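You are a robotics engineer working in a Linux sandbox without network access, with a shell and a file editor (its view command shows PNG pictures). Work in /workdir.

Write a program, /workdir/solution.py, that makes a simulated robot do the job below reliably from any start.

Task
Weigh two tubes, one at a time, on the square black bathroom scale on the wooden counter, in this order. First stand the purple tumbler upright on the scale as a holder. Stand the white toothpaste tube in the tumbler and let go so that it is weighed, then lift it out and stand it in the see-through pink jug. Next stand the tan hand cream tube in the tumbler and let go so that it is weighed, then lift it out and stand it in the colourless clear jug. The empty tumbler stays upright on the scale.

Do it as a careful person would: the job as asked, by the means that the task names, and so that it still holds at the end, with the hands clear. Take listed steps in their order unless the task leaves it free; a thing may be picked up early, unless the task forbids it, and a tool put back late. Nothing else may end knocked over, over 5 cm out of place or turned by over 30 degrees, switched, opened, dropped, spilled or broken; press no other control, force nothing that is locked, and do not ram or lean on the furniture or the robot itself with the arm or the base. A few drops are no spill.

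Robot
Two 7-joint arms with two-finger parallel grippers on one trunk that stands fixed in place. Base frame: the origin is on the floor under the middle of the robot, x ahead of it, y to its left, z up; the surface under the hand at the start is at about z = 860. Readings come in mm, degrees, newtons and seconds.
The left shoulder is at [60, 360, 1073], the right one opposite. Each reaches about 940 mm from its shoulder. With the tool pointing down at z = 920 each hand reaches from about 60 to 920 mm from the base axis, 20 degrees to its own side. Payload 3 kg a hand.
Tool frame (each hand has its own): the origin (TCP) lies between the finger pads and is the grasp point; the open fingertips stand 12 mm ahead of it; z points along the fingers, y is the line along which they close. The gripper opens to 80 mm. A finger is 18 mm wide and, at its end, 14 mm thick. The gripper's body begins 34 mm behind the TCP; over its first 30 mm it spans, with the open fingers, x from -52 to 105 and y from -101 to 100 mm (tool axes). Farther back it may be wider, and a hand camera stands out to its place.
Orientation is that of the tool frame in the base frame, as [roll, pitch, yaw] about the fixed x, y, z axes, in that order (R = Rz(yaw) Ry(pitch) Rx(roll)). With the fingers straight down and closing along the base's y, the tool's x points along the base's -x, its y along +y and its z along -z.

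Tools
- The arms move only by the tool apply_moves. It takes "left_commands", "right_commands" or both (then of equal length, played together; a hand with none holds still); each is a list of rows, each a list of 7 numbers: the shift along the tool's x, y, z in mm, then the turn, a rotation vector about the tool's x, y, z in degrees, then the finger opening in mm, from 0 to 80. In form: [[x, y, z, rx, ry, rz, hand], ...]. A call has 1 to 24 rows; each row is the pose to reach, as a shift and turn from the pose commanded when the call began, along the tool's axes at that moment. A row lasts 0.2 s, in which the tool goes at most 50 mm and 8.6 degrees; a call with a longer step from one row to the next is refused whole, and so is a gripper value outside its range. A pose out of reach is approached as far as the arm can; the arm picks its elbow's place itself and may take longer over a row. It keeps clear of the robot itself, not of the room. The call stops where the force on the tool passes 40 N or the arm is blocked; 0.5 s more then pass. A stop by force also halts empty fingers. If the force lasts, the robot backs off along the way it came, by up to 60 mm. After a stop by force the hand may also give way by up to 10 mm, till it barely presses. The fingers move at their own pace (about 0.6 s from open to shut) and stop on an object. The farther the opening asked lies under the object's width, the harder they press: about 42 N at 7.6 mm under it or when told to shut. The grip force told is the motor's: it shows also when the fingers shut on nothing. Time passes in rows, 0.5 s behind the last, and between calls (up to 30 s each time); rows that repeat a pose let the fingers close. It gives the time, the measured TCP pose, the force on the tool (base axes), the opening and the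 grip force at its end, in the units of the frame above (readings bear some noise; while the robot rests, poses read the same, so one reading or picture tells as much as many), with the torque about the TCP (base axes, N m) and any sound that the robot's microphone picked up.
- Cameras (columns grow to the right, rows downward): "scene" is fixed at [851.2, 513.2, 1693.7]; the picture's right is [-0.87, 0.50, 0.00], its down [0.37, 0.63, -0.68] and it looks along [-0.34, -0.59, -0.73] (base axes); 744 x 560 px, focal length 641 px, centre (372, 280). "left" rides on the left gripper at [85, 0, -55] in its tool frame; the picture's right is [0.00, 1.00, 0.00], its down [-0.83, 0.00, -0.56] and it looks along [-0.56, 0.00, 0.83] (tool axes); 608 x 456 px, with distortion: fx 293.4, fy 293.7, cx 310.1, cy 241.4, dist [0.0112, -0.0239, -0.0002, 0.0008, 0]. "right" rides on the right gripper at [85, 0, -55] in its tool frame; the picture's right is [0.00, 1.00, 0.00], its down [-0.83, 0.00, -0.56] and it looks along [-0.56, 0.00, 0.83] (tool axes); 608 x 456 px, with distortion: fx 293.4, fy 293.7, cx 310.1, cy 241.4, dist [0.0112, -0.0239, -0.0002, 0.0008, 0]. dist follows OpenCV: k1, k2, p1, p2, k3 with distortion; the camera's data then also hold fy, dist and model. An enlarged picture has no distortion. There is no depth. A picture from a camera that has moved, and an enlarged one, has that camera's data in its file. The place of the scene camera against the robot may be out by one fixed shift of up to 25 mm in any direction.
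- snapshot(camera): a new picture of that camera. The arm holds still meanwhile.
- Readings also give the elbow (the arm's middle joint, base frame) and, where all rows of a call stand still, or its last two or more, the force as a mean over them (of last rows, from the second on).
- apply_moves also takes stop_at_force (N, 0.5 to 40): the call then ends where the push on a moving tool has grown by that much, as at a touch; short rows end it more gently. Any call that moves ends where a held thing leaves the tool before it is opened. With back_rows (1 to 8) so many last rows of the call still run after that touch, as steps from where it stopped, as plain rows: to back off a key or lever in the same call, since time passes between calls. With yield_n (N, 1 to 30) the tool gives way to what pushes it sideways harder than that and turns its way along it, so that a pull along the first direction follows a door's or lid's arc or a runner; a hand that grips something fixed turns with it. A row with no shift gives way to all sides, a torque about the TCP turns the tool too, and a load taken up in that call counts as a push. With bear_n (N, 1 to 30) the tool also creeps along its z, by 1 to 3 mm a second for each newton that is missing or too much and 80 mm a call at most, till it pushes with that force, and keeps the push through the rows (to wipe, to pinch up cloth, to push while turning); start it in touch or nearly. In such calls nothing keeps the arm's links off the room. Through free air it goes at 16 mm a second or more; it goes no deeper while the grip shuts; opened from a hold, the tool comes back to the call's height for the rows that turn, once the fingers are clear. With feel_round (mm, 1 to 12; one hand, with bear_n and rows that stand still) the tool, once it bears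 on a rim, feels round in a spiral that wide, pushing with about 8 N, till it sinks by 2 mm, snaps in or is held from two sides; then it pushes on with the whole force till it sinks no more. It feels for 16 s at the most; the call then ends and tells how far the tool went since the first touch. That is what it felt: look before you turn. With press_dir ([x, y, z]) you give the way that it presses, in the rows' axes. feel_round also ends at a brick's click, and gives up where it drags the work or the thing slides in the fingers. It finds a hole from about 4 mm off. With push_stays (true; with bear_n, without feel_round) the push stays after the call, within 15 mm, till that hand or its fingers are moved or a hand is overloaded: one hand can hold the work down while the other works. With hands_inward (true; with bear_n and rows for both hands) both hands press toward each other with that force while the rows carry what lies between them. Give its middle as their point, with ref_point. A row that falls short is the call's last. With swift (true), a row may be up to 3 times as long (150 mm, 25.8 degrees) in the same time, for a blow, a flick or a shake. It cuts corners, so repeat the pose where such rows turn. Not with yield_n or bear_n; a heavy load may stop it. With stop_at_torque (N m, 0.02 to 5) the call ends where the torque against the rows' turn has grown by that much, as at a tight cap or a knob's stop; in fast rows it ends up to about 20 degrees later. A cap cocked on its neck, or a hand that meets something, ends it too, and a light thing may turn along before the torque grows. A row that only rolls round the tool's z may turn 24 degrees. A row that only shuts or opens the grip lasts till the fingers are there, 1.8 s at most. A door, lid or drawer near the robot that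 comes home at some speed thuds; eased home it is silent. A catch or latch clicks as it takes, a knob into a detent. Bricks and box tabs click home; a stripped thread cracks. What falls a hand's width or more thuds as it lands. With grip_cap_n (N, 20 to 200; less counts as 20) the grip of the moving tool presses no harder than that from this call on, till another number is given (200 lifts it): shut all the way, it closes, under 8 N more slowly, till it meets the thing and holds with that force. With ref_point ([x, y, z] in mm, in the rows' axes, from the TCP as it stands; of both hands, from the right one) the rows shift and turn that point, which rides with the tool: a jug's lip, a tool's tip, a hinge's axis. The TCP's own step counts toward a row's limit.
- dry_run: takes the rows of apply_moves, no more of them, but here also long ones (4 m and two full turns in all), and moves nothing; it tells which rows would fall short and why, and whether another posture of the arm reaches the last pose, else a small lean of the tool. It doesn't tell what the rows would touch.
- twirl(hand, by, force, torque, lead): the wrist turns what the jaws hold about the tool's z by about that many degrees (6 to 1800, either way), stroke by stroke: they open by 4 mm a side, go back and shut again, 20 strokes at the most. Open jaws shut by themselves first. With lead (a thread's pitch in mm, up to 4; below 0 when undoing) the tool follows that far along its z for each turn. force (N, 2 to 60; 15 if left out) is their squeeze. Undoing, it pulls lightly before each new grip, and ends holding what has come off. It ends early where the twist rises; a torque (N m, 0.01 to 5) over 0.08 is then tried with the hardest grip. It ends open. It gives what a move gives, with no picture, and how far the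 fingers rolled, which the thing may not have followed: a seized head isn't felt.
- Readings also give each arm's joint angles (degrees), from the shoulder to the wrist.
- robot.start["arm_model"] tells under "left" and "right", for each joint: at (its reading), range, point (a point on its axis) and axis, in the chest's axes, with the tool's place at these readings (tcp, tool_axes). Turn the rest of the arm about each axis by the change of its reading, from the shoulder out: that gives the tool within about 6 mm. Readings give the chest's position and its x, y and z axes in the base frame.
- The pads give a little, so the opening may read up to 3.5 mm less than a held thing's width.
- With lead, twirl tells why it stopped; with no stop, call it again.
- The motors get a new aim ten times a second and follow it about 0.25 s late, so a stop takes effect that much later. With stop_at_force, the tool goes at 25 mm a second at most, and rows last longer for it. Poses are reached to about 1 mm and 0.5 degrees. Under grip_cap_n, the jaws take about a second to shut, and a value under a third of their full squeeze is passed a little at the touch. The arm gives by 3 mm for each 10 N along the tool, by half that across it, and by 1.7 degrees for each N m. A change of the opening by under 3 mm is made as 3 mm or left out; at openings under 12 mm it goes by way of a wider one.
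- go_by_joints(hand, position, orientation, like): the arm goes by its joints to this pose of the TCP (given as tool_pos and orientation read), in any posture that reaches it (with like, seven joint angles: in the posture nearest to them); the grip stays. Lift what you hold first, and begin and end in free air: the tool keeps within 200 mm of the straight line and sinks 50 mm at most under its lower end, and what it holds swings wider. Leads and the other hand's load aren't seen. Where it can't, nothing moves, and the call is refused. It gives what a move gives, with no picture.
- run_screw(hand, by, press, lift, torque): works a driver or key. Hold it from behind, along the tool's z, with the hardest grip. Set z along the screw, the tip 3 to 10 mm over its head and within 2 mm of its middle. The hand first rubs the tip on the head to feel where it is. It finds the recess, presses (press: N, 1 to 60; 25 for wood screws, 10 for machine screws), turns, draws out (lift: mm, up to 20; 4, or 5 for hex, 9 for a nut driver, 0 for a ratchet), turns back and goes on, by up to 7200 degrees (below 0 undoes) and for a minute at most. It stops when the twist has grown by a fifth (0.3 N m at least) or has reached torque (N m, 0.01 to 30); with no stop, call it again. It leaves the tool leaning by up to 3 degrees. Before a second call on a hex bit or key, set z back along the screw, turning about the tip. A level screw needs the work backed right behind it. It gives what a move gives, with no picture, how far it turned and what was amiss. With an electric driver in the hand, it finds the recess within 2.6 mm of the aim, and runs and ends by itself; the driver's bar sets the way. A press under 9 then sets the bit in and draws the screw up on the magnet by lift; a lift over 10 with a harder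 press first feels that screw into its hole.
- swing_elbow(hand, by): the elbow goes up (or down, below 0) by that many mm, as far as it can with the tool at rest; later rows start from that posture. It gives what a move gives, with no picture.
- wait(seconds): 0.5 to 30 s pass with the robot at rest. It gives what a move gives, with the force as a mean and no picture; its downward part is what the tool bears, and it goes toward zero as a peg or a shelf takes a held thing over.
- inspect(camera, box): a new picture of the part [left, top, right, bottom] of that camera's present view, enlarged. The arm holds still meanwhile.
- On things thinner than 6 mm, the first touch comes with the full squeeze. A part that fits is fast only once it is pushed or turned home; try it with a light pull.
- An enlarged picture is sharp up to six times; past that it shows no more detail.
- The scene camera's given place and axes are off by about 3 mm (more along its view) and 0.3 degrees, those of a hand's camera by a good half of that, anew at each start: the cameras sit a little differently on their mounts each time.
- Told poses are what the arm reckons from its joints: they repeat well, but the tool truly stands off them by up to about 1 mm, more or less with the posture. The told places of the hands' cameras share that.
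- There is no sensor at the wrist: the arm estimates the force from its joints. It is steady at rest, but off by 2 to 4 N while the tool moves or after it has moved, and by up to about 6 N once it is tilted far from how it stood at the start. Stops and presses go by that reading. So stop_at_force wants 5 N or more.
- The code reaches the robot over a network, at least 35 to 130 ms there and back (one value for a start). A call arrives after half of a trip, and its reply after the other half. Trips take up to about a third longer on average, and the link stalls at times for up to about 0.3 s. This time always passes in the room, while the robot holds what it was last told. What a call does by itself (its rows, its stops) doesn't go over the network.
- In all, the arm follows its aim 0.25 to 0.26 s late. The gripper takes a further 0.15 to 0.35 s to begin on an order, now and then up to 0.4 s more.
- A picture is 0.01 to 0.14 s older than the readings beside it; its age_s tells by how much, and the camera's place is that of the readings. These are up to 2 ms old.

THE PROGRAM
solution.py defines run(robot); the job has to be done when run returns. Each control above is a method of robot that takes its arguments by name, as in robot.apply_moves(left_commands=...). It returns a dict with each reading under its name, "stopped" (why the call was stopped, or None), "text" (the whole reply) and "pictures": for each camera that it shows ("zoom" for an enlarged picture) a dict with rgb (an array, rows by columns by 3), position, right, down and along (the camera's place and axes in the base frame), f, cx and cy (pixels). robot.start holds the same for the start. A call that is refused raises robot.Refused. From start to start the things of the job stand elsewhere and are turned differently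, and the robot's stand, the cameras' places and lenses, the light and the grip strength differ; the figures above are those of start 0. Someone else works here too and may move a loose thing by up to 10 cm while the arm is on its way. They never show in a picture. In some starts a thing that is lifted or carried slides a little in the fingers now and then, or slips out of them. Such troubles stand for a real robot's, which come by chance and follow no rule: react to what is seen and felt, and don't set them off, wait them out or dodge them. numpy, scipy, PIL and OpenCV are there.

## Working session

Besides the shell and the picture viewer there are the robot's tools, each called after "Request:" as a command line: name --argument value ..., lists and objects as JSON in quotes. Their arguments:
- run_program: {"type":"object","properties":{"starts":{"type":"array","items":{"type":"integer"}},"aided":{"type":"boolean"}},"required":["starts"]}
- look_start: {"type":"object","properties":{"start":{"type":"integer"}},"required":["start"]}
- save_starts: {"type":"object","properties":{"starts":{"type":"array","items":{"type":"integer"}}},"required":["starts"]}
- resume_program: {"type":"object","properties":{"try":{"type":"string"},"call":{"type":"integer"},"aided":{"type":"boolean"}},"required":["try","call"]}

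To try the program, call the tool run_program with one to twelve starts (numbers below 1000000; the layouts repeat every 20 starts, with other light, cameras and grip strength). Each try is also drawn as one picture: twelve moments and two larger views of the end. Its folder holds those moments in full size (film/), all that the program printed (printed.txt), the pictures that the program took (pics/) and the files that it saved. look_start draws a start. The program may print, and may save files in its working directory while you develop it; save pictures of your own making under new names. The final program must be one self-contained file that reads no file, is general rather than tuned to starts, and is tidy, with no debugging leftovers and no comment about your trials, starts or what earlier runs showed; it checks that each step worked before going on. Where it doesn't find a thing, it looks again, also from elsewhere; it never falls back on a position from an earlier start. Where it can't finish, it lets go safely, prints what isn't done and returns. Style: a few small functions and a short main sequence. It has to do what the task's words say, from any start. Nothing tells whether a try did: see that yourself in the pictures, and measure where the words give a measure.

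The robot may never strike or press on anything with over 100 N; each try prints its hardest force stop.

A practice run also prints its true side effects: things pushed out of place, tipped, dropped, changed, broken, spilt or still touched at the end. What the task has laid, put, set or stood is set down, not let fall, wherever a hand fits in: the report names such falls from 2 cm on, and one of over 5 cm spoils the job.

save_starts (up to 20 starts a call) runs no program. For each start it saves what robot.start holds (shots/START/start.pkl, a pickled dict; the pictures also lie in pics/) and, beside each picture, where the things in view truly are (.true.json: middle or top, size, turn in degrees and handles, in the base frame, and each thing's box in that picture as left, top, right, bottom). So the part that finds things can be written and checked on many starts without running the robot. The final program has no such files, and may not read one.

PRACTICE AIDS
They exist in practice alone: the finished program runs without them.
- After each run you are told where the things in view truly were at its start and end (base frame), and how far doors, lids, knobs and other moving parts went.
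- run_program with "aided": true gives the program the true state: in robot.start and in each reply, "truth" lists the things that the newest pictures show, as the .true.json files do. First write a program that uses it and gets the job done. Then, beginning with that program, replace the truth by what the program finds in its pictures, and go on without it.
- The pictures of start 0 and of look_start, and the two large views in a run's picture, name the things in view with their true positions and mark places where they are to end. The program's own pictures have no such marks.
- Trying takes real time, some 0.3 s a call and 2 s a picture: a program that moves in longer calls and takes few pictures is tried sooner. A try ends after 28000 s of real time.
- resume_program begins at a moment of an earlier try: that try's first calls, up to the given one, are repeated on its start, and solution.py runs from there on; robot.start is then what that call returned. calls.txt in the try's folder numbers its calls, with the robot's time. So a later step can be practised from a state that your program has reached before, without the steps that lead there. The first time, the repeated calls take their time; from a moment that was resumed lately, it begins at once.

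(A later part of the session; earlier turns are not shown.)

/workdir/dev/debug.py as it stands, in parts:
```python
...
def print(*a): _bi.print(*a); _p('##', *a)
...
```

Request:
run_program --starts '[20,21,23,27,29,30,32,33]' --aided true

```text
start 20: the program ran to its end; ended at 263 s after 143 calls; force stops 0; side effects: none; picture: runs/010_start20/film.png
truly, at the start (base frame, mm): tumbler middle [481.0, -139.0, 912.0], turned 87.0 degrees; bathroom scale pan top [572.0, -350.0, 884.0], turned 90.0 degrees; toothpaste tube middle [541.0, 99.0, 935.0], turned 109.0 degrees; water mug middle [700.0, -72.0, 917.0], turned 90.0 degrees; hand cream tube middle [512.0, 193.0, 922.0], turned 164.0 degrees; water mug middle [697.0, 202.0, 917.0], turned 89.0 degrees; bathroom scale middle [590.0, -350.0, 872.0], turned 90.0 degrees; label printer print button middle [600.0, 388.0, 901.0], slid to -0.0 (shut 0.0, open 2.0); label printer switch middle [599.0, 435.0, 903.0], turned to 0.0 degrees (shut 0.0, open 24.0); label printer tape lid middle [676.0, 410.0, 905.0], turned to -0.0 degrees (shut 0.0, open 100.0); dehumidifier switch middle [892.0, -315.0, 1128.0], turned to -0.0 degrees (shut 0.0, open 24.0); label printer middle [640.0, 410.0, 880.0], turned -90.0 degrees
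truly, at the end (base frame, mm): tumbler middle [542.0, -273.0, 936.0], turned 79.0 degrees; bathroom scale pan top [572.0, -350.0, 884.0], turned 90.0 degrees; toothpaste tube middle [700.0, -88.0, 939.0], turned 40.0 degrees; water mug middle [700.0, -72.0, 917.0], turned 90.0 degrees; hand cream tube middle [697.0, 187.0, 926.0], turned 146.0 degrees; water mug middle [697.0, 202.0, 917.0], turned 89.0 degrees; label printer switch middle [599.0, 435.0, 903.0], turned to 0.0 degrees (shut 0.0, open 24.0); label printer print button middle [600.0, 388.0, 901.0], slid to -0.0 (shut 0.0, open 2.0); label printer middle [640.0, 410.0, 880.0], turned -90.0 degrees; label printer tape lid middle [676.0, 410.0, 905.0], turned to -0.0 degrees (shut 0.0, open 100.0); bathroom scale middle [590.0, -350.0, 872.0], turned 90.0 degrees; carbon monoxide alarm middle [639.0, 630.0, 875.0], turned -90.0 degrees; carbon monoxide alarm battery lid middle [668.0, 630.0, 888.0], turned to -0.0 degrees (shut 0.0, open 120.0)
truly, parts that move: label printer print button slides from 0 (shut) to 2 (open) mm: -0 at the start, -0 to -0 on the way, -0 at the end; label printer switch turns from 0 (shut) to 24 (open) degrees: 0 at the start, 0 to 0 on the way, 0 at the end; label printer tape lid turns from 0 (shut) to 100 (open) degrees: -0 at the start, -0 to -0 on the way, -0 at the end; dehumidifier switch turns from 0 (shut) to 24 (open) degrees: -0 at the start, -0 to -0 on the way, -0 at the end; carbon monoxide alarm test button slides from 0 (shut) to 2 (open) mm: -0 at the start, -0 to -0 on the way, -0 at the end; carbon monoxide alarm battery lid turns from 0 (shut) to 120 (open) degrees: -0 at the start, -0 to -0 on the way, -0 at the end; shoe dryer timer turns from 0 (shut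) to 180 (open) degrees: 0 at the start, 0 to 0 on the way, 0 at the end; labels drawer slides from 0 (shut) to 465 (open) mm: 0 at the start, 0 to 0 on the way, 0 at the end
Done.

start 21: the program ran to its end; ended at 358 s after 191 calls; force stops 0; side effects: none; picture: runs/010_start21/film.png
truly, at the start (base frame, mm): tumbler middle [655.0, -91.0, 912.0], turned -80.0 degrees; bathroom scale pan top [672.0, -300.0, 884.0], turned 90.0 degrees; toothpaste tube middle [670.0, 108.0, 935.0], turned -101.0 degrees; water mug middle [800.0, -22.0, 917.0], turned 90.0 degrees; hand cream tube middle [587.0, 187.0, 922.0], turned -47.0 degrees; water mug middle [724.0, 257.0, 917.0], turned 90.0 degrees; bathroom scale middle [690.0, -300.0, 872.0], turned 90.0 degrees; label printer print button middle [700.0, 438.0, 901.0], slid to -0.0 (shut 0.0, open 2.0); label printer switch middle [699.0, 485.0, 903.0], turned to 0.0 degrees (shut 0.0, open 24.0); dehumidifier switch middle [992.0, -265.0, 1128.0], turned to -0.0 degrees (shut 0.0, open 24.0); label printer tape lid middle [776.0, 460.0, 905.0], turned to -0.0 degrees (shut 0.0, open 100.0); label printer middle [740.0, 460.0, 880.0], turned -90.0 degrees; polishing pad middle [895.0, -250.0, 875.0]; open beeswax tin middle [880.0, -380.0, 871.0], turned -90.0 degrees
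truly, at the end (base frame, mm): tumbler middle [614.0, -215.0, 936.0], turned -80.0 degrees; bathroom scale pan top [672.0, -300.0, 884.0], turned 90.0 degrees; toothpaste tube middle [801.0, -43.0, 939.0], turned -146.0 degrees; water mug middle [800.0, -22.0, 917.0], turned 90.0 degrees; hand cream tube middle [725.0, 244.0, 926.0], turned -48.0 degrees; water mug middle [724.0, 257.0, 917.0], turned 90.0 degrees; label printer switch middle [699.0, 485.0, 903.0], turned to 0.0 degrees (shut 0.0, open 24.0); label printer print button middle [700.0, 438.0, 901.0], slid to -0.0 (shut 0.0, open 2.0)
truly, parts that move: label printer print button slides from 0 (shut) to 2 (open) mm: -0 at the start, -0 to -0 on the way, -0 at the end; label printer switch turns from 0 (shut) to 24 (open) degrees: 0 at the start, 0 to 0 on the way, 0 at the end; dehumidifier switch turns from 0 (shut) to 24 (open) degrees: -0 at the start, -0 to -0 on the way, -0 at the end; label printer tape lid turns from 0 (shut) to 100 (open) degrees: -0 at the start, -0 to -0 on the way, -0 at the end; shoe dryer timer turns from 0 (shut) to 180 (open) degrees: 0 at the start, 0 to 0 on the way, 0 at the end; labels drawer slides from 0 (shut) to 465 (open) mm: 0 at the start, 0 to 0 on the way, 0 at the end; carbon monoxide alarm test button slides from 0 (shut) to 2 (open) mm: -0 at the start, -0 to -0 on the way, -0 at the end
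Looking again: the tumbler is not where it was.
Looking again: the toothpaste slipped from the fingers.
Done.

start 23: the program ran to its end; ended at 362 s after 185 calls; force stops 0; side effects: hand cream tube broken; picture: runs/010_start23/film.png
truly, at the start (base frame, mm): tumbler middle [546.0, -27.0, 912.0], turned 86.0 degrees; bathroom scale pan top [622.0, -250.0, 884.0], turned 90.0 degrees; toothpaste tube middle [537.0, 117.0, 935.0], turned -92.0 degrees; water mug middle [750.0, 28.0, 917.0], turned 90.0 degrees; hand cream tube middle [529.0, 263.0, 922.0], turned 6.0 degrees; water mug middle [699.0, 201.0, 917.0], turned -90.0 degrees; label printer print button middle [650.0, 488.0, 901.0], slid to -0.0 (shut 0.0, open 2.0); label printer switch middle [649.0, 535.0, 903.0], turned to 0.0 degrees (shut 0.0, open 24.0); label printer tape lid middle [726.0, 510.0, 905.0], turned to -0.0 degrees (shut 0.0, open 100.0); bathroom scale middle [640.0, -250.0, 872.0], turned 90.0 degrees; label printer middle [690.0, 510.0, 880.0], turned -90.0 degrees; dehumidifier switch middle [942.0, -215.0, 1128.0], turned to -0.0 degrees (shut 0.0, open 24.0); polishing pad middle [845.0, -200.0, 875.0]; shoe dryer timer middle [900.0, 60.0, 958.0], turned to 0.0 degrees (shut 0.0, open 180.0)
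truly, at the end (base frame, mm): tumbler middle [584.0, -209.0, 936.0], turned 87.0 degrees; bathroom scale pan top [622.0, -250.0, 884.0], turned 90.0 degrees; toothpaste tube middle [749.0, 6.0, 939.0], turned -142.0 degrees; water mug middle [750.0, 28.0, 917.0], turned 90.0 degrees; hand cream tube middle [700.0, 219.0, 926.0], turned -29.0 degrees; water mug middle [699.0, 201.0, 917.0], turned -90.0 degrees; label printer switch middle [649.0, 535.0, 903.0], turned to 0.0 degrees (shut 0.0, open 24.0); label printer print button middle [650.0, 488.0, 901.0], slid to -0.0 (shut 0.0, open 2.0); label printer middle [690.0, 510.0, 880.0], turned -90.0 degrees; label printer tape lid middle [726.0, 510.0, 905.0], turned to -0.0 degrees (shut 0.0, open 100.0)
truly, parts that move: label printer print button slides from 0 (shut) to 2 (open) mm: -0 at the start, -0 to -0 on the way, -0 at the end; label printer switch turns from 0 (shut) to 24 (open) degrees: 0 at the start, 0 to 0 on the way, 0 at the end; label printer tape lid turns from 0 (shut) to 100 (open) degrees: -0 at the start, -0 to -0 on the way, -0 at the end; dehumidifier switch turns from 0 (shut) to 24 (open) degrees: -0 at the start, -0 to -0 on the way, -0 at the end; shoe dryer timer turns from 0 (shut) to 180 (open) degrees: 0 at the start, 0 to 0 on the way, 0 at the end; labels drawer slides from 0 (shut) to 465 (open) mm: 0 at the start, 0 to 0 on the way, 0 at the end
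Looking again: the hand cream slipped from the fingers.
Looking again: the hand cream is not where it was.
Done.

start 27: the program ran to its end; ended at 231 s after 139 calls; force stops 0; side effects: none; picture: runs/010_start27/film.png
truly, at the start (base frame, mm): tumbler middle [577.0, -138.0, 912.0], turned -18.0 degrees; bathroom scale pan top [622.0, -350.0, 884.0], turned 90.0 degrees; toothpaste tube middle [610.0, -41.0, 935.0], turned 4.0 degrees; water mug middle [750.0, -72.0, 917.0], turned 90.0 degrees; hand cream tube middle [540.0, 79.0, 922.0], turned 46.0 degrees; water mug middle [701.0, 108.0, 917.0], turned 149.0 degrees; label printer print button middle [650.0, 388.0, 901.0], slid to -0.0 (shut 0.0, open 2.0); label printer tape lid middle [726.0, 410.0, 905.0], turned to -0.0 degrees (shut 0.0, open 100.0); label printer switch middle [650.0, 435.0, 903.0], turned to 0.0 degrees (shut 0.0, open 24.0); label printer middle [690.0, 410.0, 880.0], turned -90.0 degrees
truly, at the end (base frame, mm): tumbler middle [561.0, -254.0, 936.0], turned -19.0 degrees; bathroom scale pan top [622.0, -350.0, 884.0], turned 90.0 degrees; toothpaste tube middle [750.0, -87.0, 939.0], turned 3.0 degrees; water mug middle [750.0, -72.0, 917.0], turned 90.0 degrees; hand cream tube middle [718.0, 96.0, 926.0], turned 48.0 degrees; water mug middle [701.0, 108.0, 917.0], turned 148.0 degrees; label printer switch middle [650.0, 435.0, 903.0], turned to 0.0 degrees (shut 0.0, open 24.0); label printer print button middle [650.0, 388.0, 901.0], slid to -0.0 (shut 0.0, open 2.0); carbon monoxide alarm test button middle [660.0, 622.0, 891.0], slid to -0.0 (shut 0.0, open 2.0); bathroom scale middle [640.0, -350.0, 872.0], turned 90.0 degrees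; label printer middle [690.0, 410.0, 880.0], turned -90.0 degrees; label printer tape lid middle [726.0, 410.0, 905.0], turned to -0.0 degrees (shut 0.0, open 100.0)
truly, parts that move: label printer print button slides from 0 (shut) to 2 (open) mm: -0 at the start, -0 to -0 on the way, -0 at the end; label printer tape lid turns from 0 (shut) to 100 (open) degrees: -0 at the start, -0 to -0 on the way, -0 at the end; label printer switch turns from 0 (shut) to 24 (open) degrees: 0 at the start, 0 to 0 on the way, 0 at the end; carbon monoxide alarm test button slides from 0 (shut) to 2 (open) mm: -0 at the start, -0 to -0 on the way, -0 at the end; shoe dryer timer turns from 0 (shut) to 180 (open) degrees: 0 at the start, 0 to 0 on the way, 0 at the end; dehumidifier switch turns from 0 (shut) to 24 (open) degrees: -0 at the start, -0 to -0 on the way, -0 at the end; labels drawer slides from 0 (shut) to 465 (open) mm: 0 at the start, 0 to 0 on the way, 0 at the end
Done.

start 29: the program ran to its end; ended at 309 s after 165 calls; force stops 0; side effects: none; picture: runs/010_start29/film.png
truly, at the start (base frame, mm): tumbler middle [541.0, -51.0, 912.0], turned 39.0 degrees; bathroom scale pan top [622.0, -300.0, 884.0], turned 90.0 degrees; toothpaste tube middle [522.0, 48.0, 935.0], turned -101.0 degrees; water mug middle [750.0, -22.0, 917.0], turned 90.0 degrees; hand cream tube middle [536.0, 255.0, 922.0], turned 14.0 degrees; water mug middle [750.0, 178.0, 917.0], turned 90.0 degrees; label printer print button middle [650.0, 438.0, 901.0], slid to -0.0 (shut 0.0, open 2.0); label printer switch middle [650.0, 485.0, 903.0], turned to 0.0 degrees (shut 0.0, open 24.0); label printer tape lid middle [726.0, 460.0, 905.0], turned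 to -0.0 degrees (shut 0.0, open 100.0); label printer middle [690.0, 460.0, 880.0], turned -90.0 degrees
truly, at the end (base frame, mm): tumbler middle [583.0, -240.0, 936.0], turned 39.0 degrees; bathroom scale pan top [622.0, -300.0, 884.0], turned 90.0 degrees; toothpaste tube middle [752.0, -40.0, 939.0], turned -141.0 degrees; water mug middle [750.0, -22.0, 917.0], turned 90.0 degrees; hand cream tube middle [751.0, 158.0, 926.0], turned 35.0 degrees; water mug middle [750.0, 178.0, 917.0], turned 90.0 degrees; label printer switch middle [650.0, 485.0, 903.0], turned to 0.0 degrees (shut 0.0, open 24.0); label printer print button middle [650.0, 438.0, 901.0], slid to -0.0 (shut 0.0, open 2.0); label printer middle [690.0, 460.0, 880.0], turned -90.0 degrees; label printer tape lid middle [726.0, 460.0, 905.0], turned to -0.0 degrees (shut 0.0, open 100.0)
truly, parts that move: label printer print button slides from 0 (shut) to 2 (open) mm: -0 at the start, -0 to -0 on the way, -0 at the end; label printer switch turns from 0 (shut) to 24 (open) degrees: 0 at the start, 0 to 0 on the way, 0 at the end; label printer tape lid turns from 0 (shut) to 100 (open) degrees: -0 at the start, -0 to -0 on the way, -0 at the end; carbon monoxide alarm test button slides from 0 (shut) to 2 (open) mm: -0 at the start, -0 to -0 on the way, -0 at the end; shoe dryer timer turns from 0 (shut) to 180 (open) degrees: 0 at the start, 0 to 0 on the way, 0 at the end; labels drawer slides from 0 (shut) to 465 (open) mm: 0 at the start, 0 to 0 on the way, 0 at the end; dehumidifier switch turns from 0 (shut) to 24 (open) degrees: -0 at the start, -0 to -0 on the way, -0 at the end
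Looking again: the hand cream slipped from the fingers.
Done.

start 30: the program ran to its end; ended at 348 s after 192 calls; force stops 0; side effects: none; picture: runs/010_start30/film.png
truly, at the start (base frame, mm): tumbler middle [581.0, -92.0, 912.0], turned -128.0 degrees; bathroom scale pan top [622.0, -300.0, 884.0], turned 90.0 degrees; toothpaste tube middle [597.0, 17.0, 935.0], turned -11.0 degrees; water mug middle [750.0, -22.0, 917.0], turned 90.0 degrees; hand cream tube middle [545.0, 204.0, 922.0], turned 119.0 degrees; water mug middle [697.0, 262.0, 917.0], turned -12.0 degrees; label printer print button middle [650.0, 438.0, 901.0], slid to -0.0 (shut 0.0, open 2.0)
truly, at the end (base frame, mm): tumbler middle [580.0, -232.0, 936.0], turned -128.0 degrees; bathroom scale pan top [622.0, -300.0, 884.0], turned 90.0 degrees; toothpaste tube middle [753.0, -42.0, 939.0], turned 2.0 degrees; water mug middle [750.0, -22.0, 917.0], turned 90.0 degrees; hand cream tube middle [678.0, 264.0, 926.0], turned 119.0 degrees; water mug middle [697.0, 262.0, 917.0], turned -12.0 degrees; label printer switch middle [650.0, 485.0, 903.0], turned to 0.0 degrees (shut 0.0, open 24.0); label printer print button middle [650.0, 438.0, 901.0], slid to -0.0 (shut 0.0, open 2.0); label printer middle [690.0, 460.0, 880.0], turned -90.0 degrees; label printer tape lid middle [726.0, 460.0, 905.0], turned to -0.0 degrees (shut 0.0, open 100.0); carbon monoxide alarm test button middle [660.0, 672.0, 891.0], slid to -0.0 (shut 0.0, open 2.0)
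truly, parts that move: label printer print button slides from 0 (shut) to 2 (open) mm: -0 at the start, -0 to -0 on the way, -0 at the end; label printer switch turns from 0 (shut) to 24 (open) degrees: 0 at the start, 0 to 0 on the way, 0 at the end; label printer tape lid turns from 0 (shut) to 100 (open) degrees: -0 at the start, -0 to -0 on the way, -0 at the end; carbon monoxide alarm test button slides from 0 (shut) to 2 (open) mm: -0 at the start, -0 to -0 on the way, -0 at the end; shoe dryer timer turns from 0 (shut) to 180 (open) degrees: 0 at the start, 0 to 0 on the way, 0 at the end; dehumidifier switch turns from 0 (shut) to 24 (open) degrees: -0 at the start, -0 to -0 on the way, -0 at the end; labels drawer slides from 0 (shut) to 465 (open) mm: 0 at the start, 0 to 0 on the way, 0 at the end; carbon monoxide alarm battery lid turns from 0 (shut) to 120 (open) degrees: -0 at the start, -0 to -0 on the way, -0 at the end
Looking again: the toothpaste slipped from the fingers.
Looking again: the toothpaste slipped from the fingers.
Done.

start 32: the program ran to its end; ended at 282 s after 153 calls; force stops 0; side effects: none; picture: runs/010_start32/film.png
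truly, at the start (base frame, mm): tumbler middle [489.0, 27.0, 912.0], turned 155.0 degrees; bathroom scale pan top [572.0, -300.0, 884.0], turned 90.0 degrees; toothpaste tube middle [520.0, 154.0, 935.0], turned -95.0 degrees; water mug middle [661.0, -3.0, 917.0], turned -77.0 degrees; hand cream tube middle [495.0, 277.0, 922.0], turned 100.0 degrees; water mug middle [673.0, 219.0, 917.0], turned -87.0 degrees; dehumidifier switch middle [892.0, -265.0, 1128.0], turned to -0.0 degrees (shut 0.0, open 24.0); shoe dryer timer middle [850.0, 10.0, 958.0], turned to 0.0 degrees (shut 0.0, open 180.0); label printer print button middle [600.0, 438.0, 901.0], slid to -0.0 (shut 0.0, open 2.0); bathroom scale middle [590.0, -300.0, 872.0], turned 90.0 degrees; dehumidifier middle [970.0, -200.0, 1012.0], turned -90.0 degrees; label printer switch middle [600.0, 485.0, 903.0], turned to 0.0 degrees (shut 0.0, open 24.0); polishing pad middle [795.0, -250.0, 875.0]; label printer tape lid middle [676.0, 460.0, 905.0], turned to -0.0 degrees (shut 0.0, open 100.0); label printer middle [640.0, 460.0, 880.0], turned -90.0 degrees
truly, at the end (base frame, mm): tumbler middle [562.0, -255.0, 936.0], turned 155.0 degrees; bathroom scale pan top [572.0, -300.0, 884.0], turned 90.0 degrees; toothpaste tube middle [658.0, 10.0, 939.0], turned -104.0 degrees; water mug middle [661.0, -3.0, 917.0], turned -77.0 degrees; hand cream tube middle [672.0, 235.0, 926.0], turned 120.0 degrees; water mug middle [673.0, 219.0, 917.0], turned -87.0 degrees; label printer switch middle [600.0, 485.0, 903.0], turned to 0.0 degrees (shut 0.0, open 24.0); label printer print button middle [600.0, 438.0, 901.0], slid to -0.0 (shut 0.0, open 2.0); label printer middle [640.0, 460.0, 880.0],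 turned -90.0 degrees; label printer tape lid middle [676.0, 460.0, 905.0], turned to -0.0 degrees (shut 0.0, open 100.0); bathroom scale middle [590.0, -300.0, 872.0], turned 90.0 degrees; carbon monoxide alarm middle [639.0, 680.0, 875.0], turned -90.0 degrees
truly, parts that move: dehumidifier switch turns from 0 (shut) to 24 (open) degrees: -0 at the start, -0 to -0 on the way, -0 at the end; shoe dryer timer turns from 0 (shut) to 180 (open) degrees: 0 at the start, 0 to 0 on the way, 0 at the end; label printer print button slides from 0 (shut) to 2 (open) mm: -0 at the start, -0 to -0 on the way, -0 at the end; label printer switch turns from 0 (shut) to 24 (open) degrees: 0 at the start, 0 to 0 on the way, 0 at the end; label printer tape lid turns from 0 (shut) to 100 (open) degrees: -0 at the start, -0 to -0 on the way, -0 at the end; carbon monoxide alarm test button slides from 0 (shut) to 2 (open) mm: -0 at the start, -0 to -0 on the way, -0 at the end; carbon monoxide alarm battery lid turns from 0 (shut) to 120 (open) degrees: -0 at the start, -0 to -0 on the way, -0 at the end
Done.

start 33: the program ran to its end; ended at 240 s after 142 calls; force stops 0; side effects: none; picture: runs/010_start33/film.png
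truly, at the start (base frame, mm): tumbler middle [604.0, -19.0, 912.0], turned -83.0 degrees; bathroom scale pan top [672.0, -250.0, 884.0], turned 90.0 degrees; toothpaste tube middle [571.0, 123.0, 935.0], turned 5.0 degrees; water mug middle [800.0, 28.0, 917.0], turned 90.0 degrees; hand cream tube middle [655.0, 286.0, 922.0], turned 135.0 degrees; water mug middle [778.0, 255.0, 917.0], turned 70.0 degrees; label printer print button middle [700.0, 488.0, 901.0], slid to -0.0 (shut 0.0, open 2.0); bathroom scale middle [690.0, -250.0, 872.0], turned 90.0 degrees; label printer switch middle [700.0, 535.0, 903.0], turned to 0.0 degrees (shut 0.0, open 24.0); label printer middle [740.0, 510.0, 880.0], turned -90.0 degrees; label printer tape lid middle [776.0, 510.0, 905.0], turned to -0.0 degrees (shut 0.0, open 100.0)
truly, at the end (base frame, mm): tumbler middle [631.0, -189.0, 936.0], turned -84.0 degrees; bathroom scale pan top [672.0, -250.0, 884.0], turned 90.0 degrees; toothpaste tube middle [802.0, 10.0, 939.0], turned 25.0 degrees; water mug middle [800.0, 28.0, 917.0], turned 90.0 degrees; hand cream tube middle [769.0, 238.0, 926.0], turned 133.0 degrees; water mug middle [778.0, 255.0, 917.0], turned 70.0 degrees; label printer switch middle [700.0, 535.0, 903.0], turned to 0.0 degrees (shut 0.0, open 24.0); label printer print button middle [700.0, 488.0, 901.0], slid to -0.0 (shut 0.0, open 2.0)
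truly, parts that move: label printer print button slides from 0 (shut) to 2 (open) mm: -0 at the start, -0 to -0 on the way, -0 at the end; label printer switch turns from 0 (shut) to 24 (open) degrees: 0 at the start, 0 to 0 on the way, 0 at the end; label printer tape lid turns from 0 (shut) to 100 (open) degrees: -0 at the start, -0 to -0 on the way, -0 at the end; shoe dryer timer turns from 0 (shut) to 180 (open) degrees: 0 at the start, 0 to 0 on the way, 0 at the end; labels drawer slides from 0 (shut) to 465 (open) mm: 0 at the start, 0 to 0 on the way, 0 at the end; dehumidifier switch turns from 0 (shut) to 24 (open) degrees: -0 at the start, -0 to -0 on the way, -0 at the end
Done.
```

```bash
cd /workdir && cut -c1-190 runs/010_start23/out.txt | awk '$1>130' | head -90; cat runs/010_start23/printed.txt
```

```text
 132.0    stop stopped in row 10 (right hand): the force on the tool changed by as mu [751.4, 8.9, 999.9]
 132.0 lower True 5.1 gap 8.1 [864.0, 1015.0]
 135.0    see toothpaste n486 v28+2  q0.43 err 1.0 -1.9 0.0 yaw 2 tilt 0.0/0 true [749   6 939] 0s
 140.7 plan hand cream -> tumbler ('left', array([530., 264., 979.]), array([  3., -32.,   0.]))
 147.2    see hand cream n486 v30+2  q0.36 err 2.7 2.0 0.5 yaw -10 tilt 0.0/0 true [529 263 922] 0s
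 149.0    see hand cream n486 v32+2  q0.46 err 0.2 -0.8 0.5 yaw -1 tilt 0.0/0 true [529 263 922] 0s
 152.9 picked hand cream gap 6.4 err -1.1 -1.0 -0.3 yaw -1 tilt 0.3/1 true [529 263 923]
 152.9 aim hand cream -> tumbler [ 604. -215. 1007.] [-35. -32.   0.] gap 6.4 [-35.2, -14.8, 50.1, 158.3, -0.9, 1.4, 22.6]
 161.7    see hand cream n1 v34+2 free q0.80 err 3.3 3.1 5.4 yaw 11 tilt 0.7/1 true [ 605 -216 1074] 0s
 161.7    see tumbler n1369 v34+2  q0.56 err 3.1 0.4 0.0 tilt 0.0/0 true [ 604 -212  936] 0s
 161.7 aim hand cream -> tumbler [ 603. -214. 1002.] [-36. -32.   1.] gap 6.4 [-102.8, -33.0, 141.4, 82.1, 19.8, 39.8, 1.9]
 171.2    stop stopped in row 10 (left hand): the force on the tool changed by as muc [602.5, -214.9, 1007.6]
 171.2 lower True 5.4 gap 6.4 [888.0, 1014.0]
 174.2    see tumbler n81 v36+2  q0.46 err 2.3 1.5 0.0 tilt 0.0/0 true [ 605 -212  936] 0s
 174.2    see hand cream n1 v36+2 fix q0.35 err 1.1 0.4 0.5 yaw 11 tilt 0.0/0 true [ 606 -212  950] 0s
 178.3 plan hand cream -> clear jug ('left', array([ 607., -212., 1007.]), array([-23., -32.,   0.]))
 181.4    see tumbler n81 v38+2  q0.46 err 0.6 -2.4 0.0 tilt 0.0/0 true [ 605 -212  936] 0s
 181.4    see hand cream n1 v38+2 fix q0.68 err 1.1 0.4 0.5 yaw 11 tilt 0.0/0 true [ 606 -212  950] 0s
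 183.2    see tumbler n81 v40+2  q0.42 err -0.3 -3.1 0.0 tilt 0.0/0 true [ 605 -212  936] 0s
 183.2    see hand cream n1 v40+2 fix q0.83 err 1.1 0.4 0.5 yaw 11 tilt 0.0/0 true [ 606 -212  950] 0s
 187.1 picked hand cream gap 6.7 err 0.3 -0.1 -0.9 yaw 6 tilt 0.3/0 true [ 607 -212  951]
 187.1 aim hand cream -> clear jug [704. 220. 983.] [-22. -32.   0.] gap 6.7 [-98.4, -44.0, 137.1, 87.2, 23.2, 30.7, 15.3]
 189.5    stop stopped in row 5 (left hand): the held thing left the tool; the comman [606.9, -211.9, 1116.6]
 189.5 ## Looking again: the hand cream slipped from the fingers.
 200.9    by joints left [4.7, -32.7, -25.8, 125.1, 4.5, 84.0, -88.2]
 220.7    see tumbler n6496 v42+4  q0.47 err 0.4 -1.3 0.0 tilt 0.0/0 true [ 584 -209  936] 1s
 220.7    see pink jug n6496 v42+4  q0.40 err 5.6 1.0 0.0 tilt 0.0/0 true [750   9 917] 1s
 220.7    see clear jug n6496 v42+4  q0.36 err 4.8 1.3 -0.5 tilt 0.0/0 true [699 219 917] 1s
 220.7    see hand cream n37122 v42+4  q0.10 err 110.9 177.8 -27.5 yaw -1 tilt 0.0/0 true [ 579 -214  950] 7s
 220.7    see hand cream n36 v42+4 fix q0.45 err 5.4 3.7 0.5 yaw 9 tilt 0.0/0 true [ 579 -214  950] 0s
 220.7    see toothpaste n37122 v42+4  q0.45 err 2.0 -0.8 0.0 yaw -1 tilt 0.0/0 true [749   6 939] 9s
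 220.7 plan hand cream -> clear jug ('left', array([ 584., -210., 1007.]), array([-25., -32.,   0.]))
 245.4    see tumbler n81 v46+2  q0.45 err 0.1 -3.0 0.0 tilt 0.0/0 true [ 584 -209  936] 0s
 245.4    see hand cream n1 v46+2 fix q0.02 err 5.4 3.7 0.5 yaw 9 tilt 0.0/0 true [ 579 -214  950] 0s
 245.4 ## Looking again: the hand cream is not where it was.
 269.8    see tumbler n6496 v48+4  q0.48 err 0.1 -1.8 0.0 tilt 0.0/0 true [ 584 -209  936] 1s
 269.8    see pink jug n6496 v48+4  q0.41 err 5.1 0.3 0.0 tilt 0.0/0 true [750   9 917] 1s
 269.8    see clear jug n6496 v48+4  q0.35 err 4.6 0.8 -0.5 tilt 0.0/0 true [699 219 917] 1s
 269.8    see hand cream n37116 v48+4  q0.11 err 110.4 177.8 -27.5 yaw -2 tilt 0.0/0 true [ 579 -214  950] 6s
 269.8    see hand cream n36 v48+4 fix q0.47 err 5.1 3.2 0.5 yaw 9 tilt 0.0/0 true [ 579 -214  950] 0s
 269.8    see toothpaste n37116 v48+4  q0.44 err 3.2 -1.2 0.0 yaw -1 tilt 0.0/0 true [749   6 939] 6s
 269.8 plan hand cream -> clear jug ('left', array([ 584., -211., 1007.]), array([-25., -24.,   0.]))
 294.6    see tumbler n81 v52+2  q0.42 err 0.3 -2.9 0.0 tilt 0.0/0 true [ 584 -209  936] 1s
 294.6    see hand cream n1 v52+2 fix q0.21 err 5.1 3.2 0.5 yaw 9 tilt 0.0/0 true [ 579 -214  950] 0s
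 296.4    see tumbler n81 v54+2  q0.41 err 0.5 -2.7 0.0 tilt 0.0/0 true [ 584 -209  936] 0s
 296.4    see hand cream n1 v54+2 fix q0.30 err 5.1 3.2 0.5 yaw 9 tilt 0.0/0 true [ 579 -214  950] 0s
 300.3 picked hand cream gap 6.2 err 3.1 0.4 -0.3 yaw 5 tilt 0.3/2 true [ 581 -211  951]
 300.3 aim hand cream -> clear jug [704. 220. 983.] [-25. -24.  -0.] gap 6.2 [33.0, 35.5, 19.7, 85.6, -30.7, 41.8, 41.5]
 308.4    see hand cream n1 v56+2 free q0.38 err 3.2 -0.1 3.4 yaw 6 tilt 2.4/2 true [ 702  221 1059] 0s
 308.4    see clear jug n1369 v56+2  q0.43 err 4.2 -0.6 -0.5 tilt 0.0/0 true [699 219 917] 0s
 308.4 aim hand cream -> clear jug [702. 217. 979.] [-27. -24.   3.] gap 6.2 [0.6, 7.0, 11.1, 110.9, 6.8, 39.2, -18.6]
 318.2    stop stopped in row 10 (left hand): the force on the tool changed by as muc [701.6, 217.0, 982.9]
 318.2 lower True 3.6 gap 6.2 [864.0, 989.0]
 321.2    see hand cream n486 v58+2  q0.52 err 3.3 -0.9 0.5 yaw -2 tilt 0.0/0 true [700 219 926] 0s
 342.6    see tumbler n6496 v60+4  q0.52 err -0.2 -1.2 0.0 tilt 0.0/0 true [ 584 -209  936] 1s
 342.6    see pink jug n6496 v60+4  q0.39 err 5.6 0.0 0.0 tilt 0.0/0 true [750   9 917] 1s
 342.6    see clear jug n6496 v60+4  q0.35 err 4.1 0.2 -0.5 tilt 0.0/0 true [699 219 917] 1s
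 342.6    see toothpaste n37122 v60+4  q0.42 err 2.3 -1.4 0.0 yaw -3 tilt 0.0/0 true [749   6 939] 6s
 342.6    see hand cream n37122 v60+4  q0.46 err 0.7 -0.2 0.5 yaw 1 tilt 0.0/0 true [700 219 926] 6s
 342.6 ## Done.
Looking again: the hand cream slipped from the fingers.
Looking again: the hand cream is not where it was.
Done.
```

View /workdir/runs/010_start23/film.png

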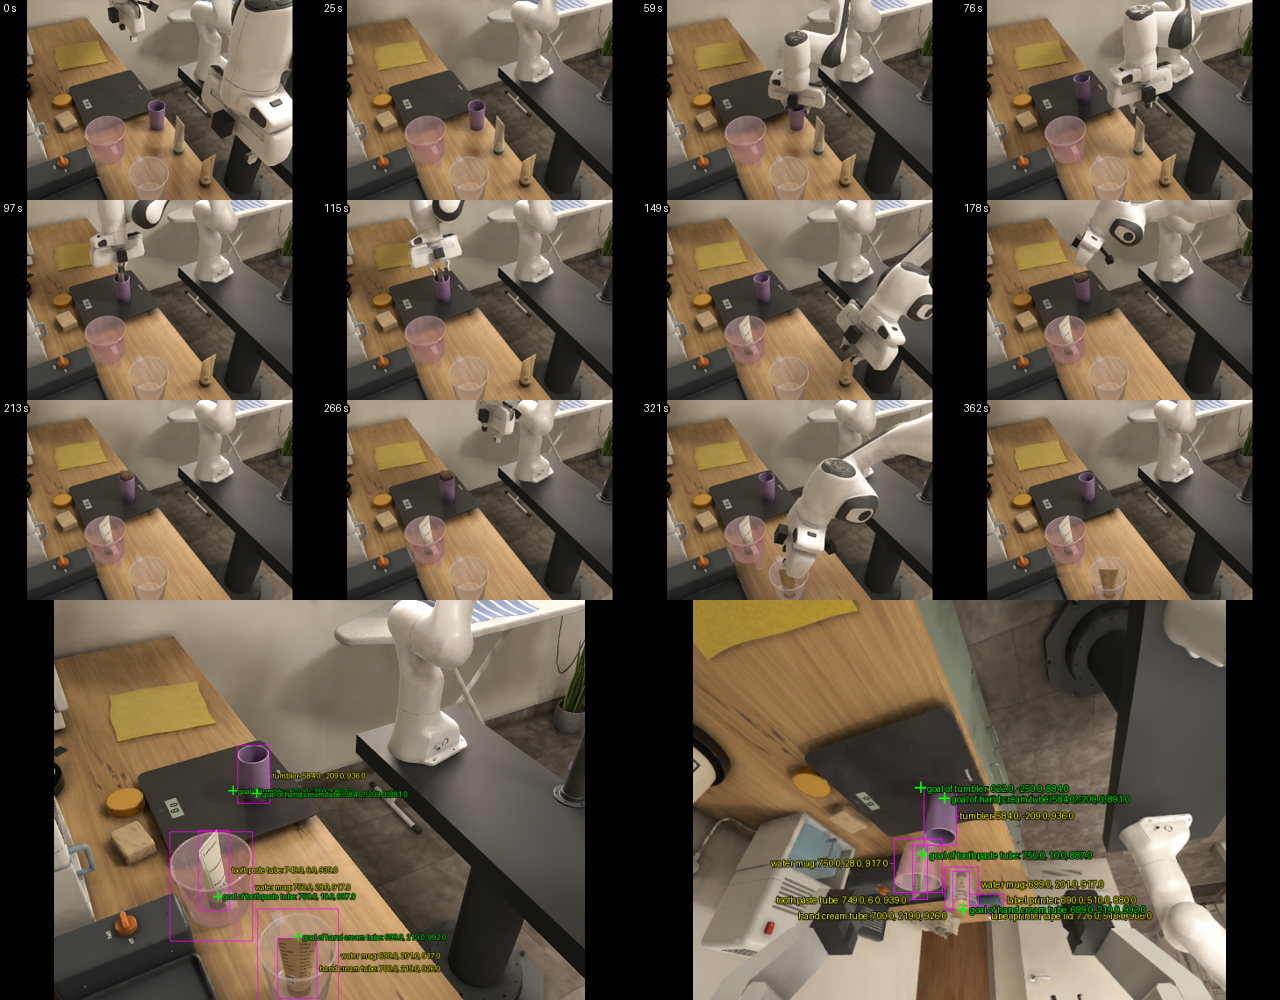

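```bash
cd /workdir && awk '$2>145 && $2<205' runs/010_start23/calls.txt | tr '\n' ';'; echo; grep -h "picked" runs/010_*/out.txt | awk '{print $3,$4,$5,$6}' | tr '\n' ';'; cat > solution.py <<'EOF'
def run(robot):
    s = robot.start
    print({k: s[k] for k in s if 'gripper_force' in k or 'opening' in k or k == 'time'})
EOF
```

```text
84 147.2 s apply_moves;85 147.3 s snapshot;86 147.4 s inspect;87 149.0 s apply_moves;88 149.1 s snapshot;89 149.2 s inspect;90 151.5 s apply_moves;91 152.9 s apply_moves;92 153.0 s dry_run;93 157.9 s apply_moves;94 161.7 s apply_moves;95 161.8 s snapshot;96 162.0 s inspect;97 162.8 s dry_run;98 163.6 s apply_moves;99 168.6 s apply_moves;100 171.2 s apply_moves;101 172.6 s apply_moves;102 174.2 s apply_moves;103 174.3 s snapshot;104 174.4 s inspect;105 178.3 s wait;106 178.6 s dry_run;107 179.6 s apply_moves;108 181.4 s apply_moves;109 181.5 s snapshot;110 181.7 s inspect;111 183.2 s apply_moves;112 183.3 s snapshot;113 183.4 s inspect;114 185.7 s apply_moves;115 187.1 s apply_moves;116 187.2 s dry_run;117 189.5 s apply_moves;118 190.9 s apply_moves;119 195.6 s apply_moves;120 200.9 s go_by_joints;121 202.7 s apply_moves;122 204.5 s apply_moves;
tumbler gap 61.4 err;toothpaste gap 8.2 err;toothpaste gap 8.2 err;hand cream gap 7.7;hand cream gap 7.8;tumbler gap 61.2 err;toothpaste gap 7.9 err;toothpaste gap 7.9 err;toothpaste gap 8.4 err;hand cream gap 7.7;hand cream gap 7.4;tumbler gap 61.4 err;toothpaste gap 7.6 err;toothpaste gap 8.1 err;hand cream gap 6.4;hand cream gap 6.7;hand cream gap 6.2;tumbler gap 61.5 err;toothpaste gap 7.8 err;toothpaste gap 8.7 err;hand cream gap 6.7;hand cream gap 7.8;tumbler gap 61.4 err;toothpaste gap 7.4 err;toothpaste gap 7.7 err;hand cream gap 7.4;hand cream gap 7.0;hand cream gap 7.7;tumbler gap 61.1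 err;toothpaste gap 7.8 err;toothpaste gap 7.8 err;toothpaste gap 8.6 err;toothpaste gap 8.6 err;hand cream gap 7.5;hand cream gap 7.8;tumbler gap 61.2 err;toothpaste gap 8.4 err;toothpaste gap 8.4 err;hand cream gap 7.2;hand cream gap 7.6;tumbler gap 61.0 err;toothpaste gap 8.2 err;toothpaste gap 8.5 err;hand cream gap 7.2;hand cream gap 7.5;
```

Request:
resume_program --try "010_start23" --call 116

```text
start 23: the program ran to its end; ended at 187 s after 0 calls; force stops 0; side effects: hand cream tube broken; hand cream tube is still touched; picture: runs/011_start23/film.png
truly, at the start (base frame, mm): tumbler middle [546.0, -27.0, 912.0], turned 86.0 degrees; bathroom scale pan top [622.0, -250.0, 884.0], turned 90.0 degrees; toothpaste tube middle [537.0, 117.0, 935.0], turned -92.0 degrees; water mug middle [750.0, 28.0, 917.0], turned 90.0 degrees; hand cream tube middle [529.0, 263.0, 922.0], turned 6.0 degrees; water mug middle [699.0, 201.0, 917.0], turned -90.0 degrees; label printer print button middle [650.0, 488.0, 901.0], slid to -0.0 (shut 0.0, open 2.0); label printer switch middle [649.0, 535.0, 903.0], turned to 0.0 degrees (shut 0.0, open 24.0); label printer tape lid middle [726.0, 510.0, 905.0], turned to -0.0 degrees (shut 0.0, open 100.0); bathroom scale middle [640.0, -250.0, 872.0], turned 90.0 degrees; label printer middle [690.0, 510.0, 880.0], turned -90.0 degrees; dehumidifier switch middle [942.0, -215.0, 1128.0], turned to -0.0 degrees (shut 0.0, open 24.0); polishing pad middle [845.0, -200.0, 875.0]; shoe dryer timer middle [900.0, 60.0, 958.0], turned to 0.0 degrees (shut 0.0, open 180.0)
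truly, at the end (base frame, mm): tumbler middle [605.0, -212.0, 936.0], turned 86.0 degrees; bathroom scale pan top [622.0, -250.0, 884.0], turned 90.0 degrees; toothpaste tube middle [749.0, 6.0, 939.0], turned -142.0 degrees; water mug middle [750.0, 28.0, 917.0], turned 90.0 degrees; hand cream tube middle [607.0, -212.0, 951.0], turned -28.0 degrees; water mug middle [699.0, 201.0, 917.0], turned -90.0 degrees; bathroom scale middle [640.0, -250.0, 872.0], turned 90.0 degrees; polishing pad middle [845.0, -200.0, 875.0]; open beeswax tin middle [830.0, -330.0, 871.0], turned -90.0 degrees; dehumidifier switch middle [942.0, -215.0, 1128.0], turned to -0.0 degrees (shut 0.0, open 24.0); shoe dryer timer middle [900.0, 60.0, 958.0], turned to 0.0 degrees (shut 0.0, open 180.0); dehumidifier tank middle [995.0, -150.0, 913.0], turned -90.0 degrees; dehumidifier middle [1020.0, -150.0, 1012.0], turned -90.0 degrees
truly, parts that move: label printer print button slides from 0 (shut) to 2 (open) mm: -0 at the start, -0 to -0 on the way, -0 at the end; label printer switch turns from 0 (shut) to 24 (open) degrees: 0 at the start, 0 to 0 on the way, 0 at the end; label printer tape lid turns from 0 (shut) to 100 (open) degrees: -0 at the start, -0 to -0 on the way, -0 at the end; dehumidifier switch turns from 0 (shut) to 24 (open) degrees: -0 at the start, -0 to -0 on the way, -0 at the end; shoe dryer timer turns from 0 (shut) to 180 (open) degrees: 0 at the start, 0 to 0 on the way, 0 at the end
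{'time': 187.2, 'left_opening': 6.7, 'left_gripper_force': 41.8, 'right_opening': 36.1, 'right_gripper_force': 0.0}
```

Request:
resume_program --try "010_start23" --call 92

```text
start 23: the program ran to its end; ended at 153 s after 0 calls; force stops 0; side effects: hand cream tube broken; hand cream tube is still touched; picture: runs/012_start23/film.png
truly, at the start (base frame, mm): tumbler middle [546.0, -27.0, 912.0], turned 86.0 degrees; bathroom scale pan top [622.0, -250.0, 884.0], turned 90.0 degrees; toothpaste tube middle [537.0, 117.0, 935.0], turned -92.0 degrees; water mug middle [750.0, 28.0, 917.0], turned 90.0 degrees; hand cream tube middle [529.0, 263.0, 922.0], turned 6.0 degrees; water mug middle [699.0, 201.0, 917.0], turned -90.0 degrees; label printer print button middle [650.0, 488.0, 901.0], slid to -0.0 (shut 0.0, open 2.0); label printer switch middle [649.0, 535.0, 903.0], turned to 0.0 degrees (shut 0.0, open 24.0); label printer tape lid middle [726.0, 510.0, 905.0], turned to -0.0 degrees (shut 0.0, open 100.0); bathroom scale middle [640.0, -250.0, 872.0], turned 90.0 degrees; label printer middle [690.0, 510.0, 880.0], turned -90.0 degrees; dehumidifier switch middle [942.0, -215.0, 1128.0], turned to -0.0 degrees (shut 0.0, open 24.0); polishing pad middle [845.0, -200.0, 875.0]; shoe dryer timer middle [900.0, 60.0, 958.0], turned to 0.0 degrees (shut 0.0, open 180.0)
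truly, at the end (base frame, mm): tumbler middle [604.0, -212.0, 936.0], turned 86.0 degrees; bathroom scale pan top [622.0, -250.0, 884.0], turned 90.0 degrees; toothpaste tube middle [749.0, 6.0, 939.0], turned -142.0 degrees; water mug middle [750.0, 28.0, 917.0], turned 90.0 degrees; hand cream tube middle [529.0, 263.0, 923.0], turned 6.0 degrees; water mug middle [699.0, 201.0, 917.0], turned -90.0 degrees; label printer print button middle [650.0, 488.0, 901.0], slid to -0.0 (shut 0.0, open 2.0); label printer switch middle [649.0, 535.0, 903.0], turned to 0.0 degrees (shut 0.0, open 24.0); label printer middle [690.0, 510.0, 880.0], turned -90.0 degrees; label printer tape lid middle [726.0, 510.0, 905.0], turned to -0.0 degrees (shut 0.0, open 100.0); labels drawer middle [747.0, 120.0, 650.0], slid to 0.0 (shut 0.0, open 465.0); shoe dryer timer middle [900.0, 60.0, 958.0], turned to 0.0 degrees (shut 0.0, open 180.0)
truly, parts that move: label printer print button slides from 0 (shut) to 2 (open) mm: -0 at the start, -0 to -0 on the way, -0 at the end; label printer switch turns from 0 (shut) to 24 (open) degrees: 0 at the start, 0 to 0 on the way, 0 at the end; label printer tape lid turns from 0 (shut) to 100 (open) degrees: -0 at the start, -0 to -0 on the way, -0 at the end; dehumidifier switch turns from 0 (shut) to 24 (open) degrees: -0 at the start, -0 to -0 on the way, -0 at the end; shoe dryer timer turns from 0 (shut) to 180 (open) degrees: 0 at the start, 0 to 0 on the way, 0 at the end; labels drawer slides from 0 (shut) to 465 (open) mm: 0 at the start, 0 to 0 on the way, 0 at the end
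{'time': 153.0, 'left_opening': 6.4, 'left_gripper_force': 41.8, 'right_opening': 36.1, 'right_gripper_force': 0.0}
```

```bash
cd /workdir && cat > solution.py <<'EOF'
def show(s): print({k: s[k] for k in s if k.startswith('left') and ('force' in k or 'opening' in k) or k in('time','stopped')})
def run(robot):
    show(robot.start)
    show(robot.apply_moves(left_commands=[[0]*7]*2, grip_cap_n=20))
    show(robot.apply_moves(left_commands=[[0]*7]*2))
    import numpy as np
    u=np.array([np.sin(np.radians(32)),0,-np.cos(np.radians(32))])*np.array([-1,1,1])
    from scipy.spatial.transform import Rotation
    u=Rotation.from_euler('xyz',robot.start['left_orientation'],degrees=True).as_matrix().T@[0,0,1]
    r=robot.apply_moves(left_commands=[[*(u*25*k),0,0,0,0] for k in range(1,4)]);show(r)
    print(r['text'])
    show(robot.wait(seconds=5))
EOF
```

```text
(no output)
```

Request:
resume_program --try "010_start23" --call 90

```text
start 23: the program ran to its end; ended at 162 s after 4 calls; force stops 0; side effects: hand cream tube is still touched; picture: runs/013_start23/film.png
truly, at the start (base frame, mm): tumbler middle [546.0, -27.0, 912.0], turned 86.0 degrees; bathroom scale pan top [622.0, -250.0, 884.0], turned 90.0 degrees; toothpaste tube middle [537.0, 117.0, 935.0], turned -92.0 degrees; water mug middle [750.0, 28.0, 917.0], turned 90.0 degrees; hand cream tube middle [529.0, 263.0, 922.0], turned 6.0 degrees; water mug middle [699.0, 201.0, 917.0], turned -90.0 degrees; label printer print button middle [650.0, 488.0, 901.0], slid to -0.0 (shut 0.0, open 2.0); label printer switch middle [649.0, 535.0, 903.0], turned to 0.0 degrees (shut 0.0, open 24.0); label printer tape lid middle [726.0, 510.0, 905.0], turned to -0.0 degrees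 (shut 0.0, open 100.0); bathroom scale middle [640.0, -250.0, 872.0], turned 90.0 degrees; label printer middle [690.0, 510.0, 880.0], turned -90.0 degrees; dehumidifier switch middle [942.0, -215.0, 1128.0], turned to -0.0 degrees (shut 0.0, open 24.0); polishing pad middle [845.0, -200.0, 875.0]; shoe dryer timer middle [900.0, 60.0, 958.0], turned to 0.0 degrees (shut 0.0, open 180.0)
truly, at the end (base frame, mm): tumbler middle [604.0, -212.0, 936.0], turned 86.0 degrees; bathroom scale pan top [622.0, -250.0, 884.0], turned 90.0 degrees; toothpaste tube middle [749.0, 6.0, 939.0], turned -142.0 degrees; water mug middle [750.0, 28.0, 917.0], turned 90.0 degrees; hand cream tube middle [529.0, 263.0, 998.0], turned 6.0 degrees; water mug middle [699.0, 201.0, 917.0], turned -90.0 degrees; label printer print button middle [650.0, 488.0, 901.0], slid to -0.0 (shut 0.0, open 2.0); label printer switch middle [649.0, 535.0, 903.0], turned to 0.0 degrees (shut 0.0, open 24.0); label printer middle [690.0, 510.0, 880.0], turned -90.0 degrees; label printer tape lid middle [726.0, 510.0, 905.0], turned to -0.0 degrees (shut 0.0, open 100.0); shoe dryer timer middle [900.0, 60.0, 958.0], turned to 0.0 degrees (shut 0.0, open 180.0)
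truly, parts that move: label printer print button slides from 0 (shut) to 2 (open) mm: -0 at the start, -0 to -0 on the way, -0 at the end; label printer switch turns from 0 (shut) to 24 (open) degrees: 0 at the start, 0 to 0 on the way, 0 at the end; label printer tape lid turns from 0 (shut) to 100 (open) degrees: -0 at the start, -0 to -0 on the way, -0 at the end; dehumidifier switch turns from 0 (shut) to 24 (open) degrees: -0 at the start, -0 to -0 on the way, -0 at the end; shoe dryer timer turns from 0 (shut) to 180 (open) degrees: 0 at the start, 0 to 0 on the way, 0 at the end
{'stopped': None, 'time': 151.5, 'left_contact_force': [-2.4, -1.0, -1.2], 'left_opening': 36.3, 'left_gripper_force': 0.1}
{'stopped': None, 'time': 154.3, 'left_contact_force': [-2.4, -1.1, -1.3], 'left_mean force': [-2.43, -1.16, -1.27], 'left_opening': 8.1, 'left_gripper_force': 18.3}
{'stopped': None, 'time': 155.3, 'left_contact_force': [-2.3, -1.2, -1.3], 'left_mean force': [-2.45, -1.23, -1.31], 'left_opening': 8.1, 'left_gripper_force': 18.2}
{'stopped': None, 'time': 156.6, 'left_contact_force': [-2.1, -1.7, -2.4], 'left_opening': 8.1, 'left_gripper_force': 18.4}
time: 156.6
left_tool_pos: [528.4, 262.1, 1054.6]
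left_orientation: [179.9, 31.7, -175.3]
left_contact_force: [-2.1, -1.7, -2.4]
left_ft_torque: [-0.03, 0.0, 0.04]
left_opening: 8.1
left_gripper_force: 18.4
left_joint angles: [-18.2, -24.2, 33.4, 154.8, 7.7, 15.8, 14.2]
left_elbow: [11.0, 296.1, 1389.0]
right_tool_pos: [430.0, -497.7, 1231.9]
right_orientation: [-179.7, 17.9, -110.2]
right_contact_force: [1.7, -1.3, 0.5]
right_ft_torque: [0.15, 0.1, 0.12]
right_opening: 36.1
right_gripper_force: 0.0
right_joint angles: [-2.3, -31.3, -20.4, 125.0, 7.5, 84.4, -90.5]
right_elbow: [-39.2, -385.0, 1383.0]
left joints allow a turn about the tool's z of: [260.0, -140.0]
chest position: [-0.0, 0.2, 1073.0]
chest axes: [[1.0, 0.0, -0.0002], [0.0, 1.0, -0.0001], [0.0002, 0.0001, 1.0]]
{'stopped': None, 'time': 162.2, 'left_contact_force': [-2.3, -2.2, -2.0], 'left_mean force': [-2.21, -2.14, -1.99], 'left_opening': 8.1, 'left_gripper_force': 18.3}
```

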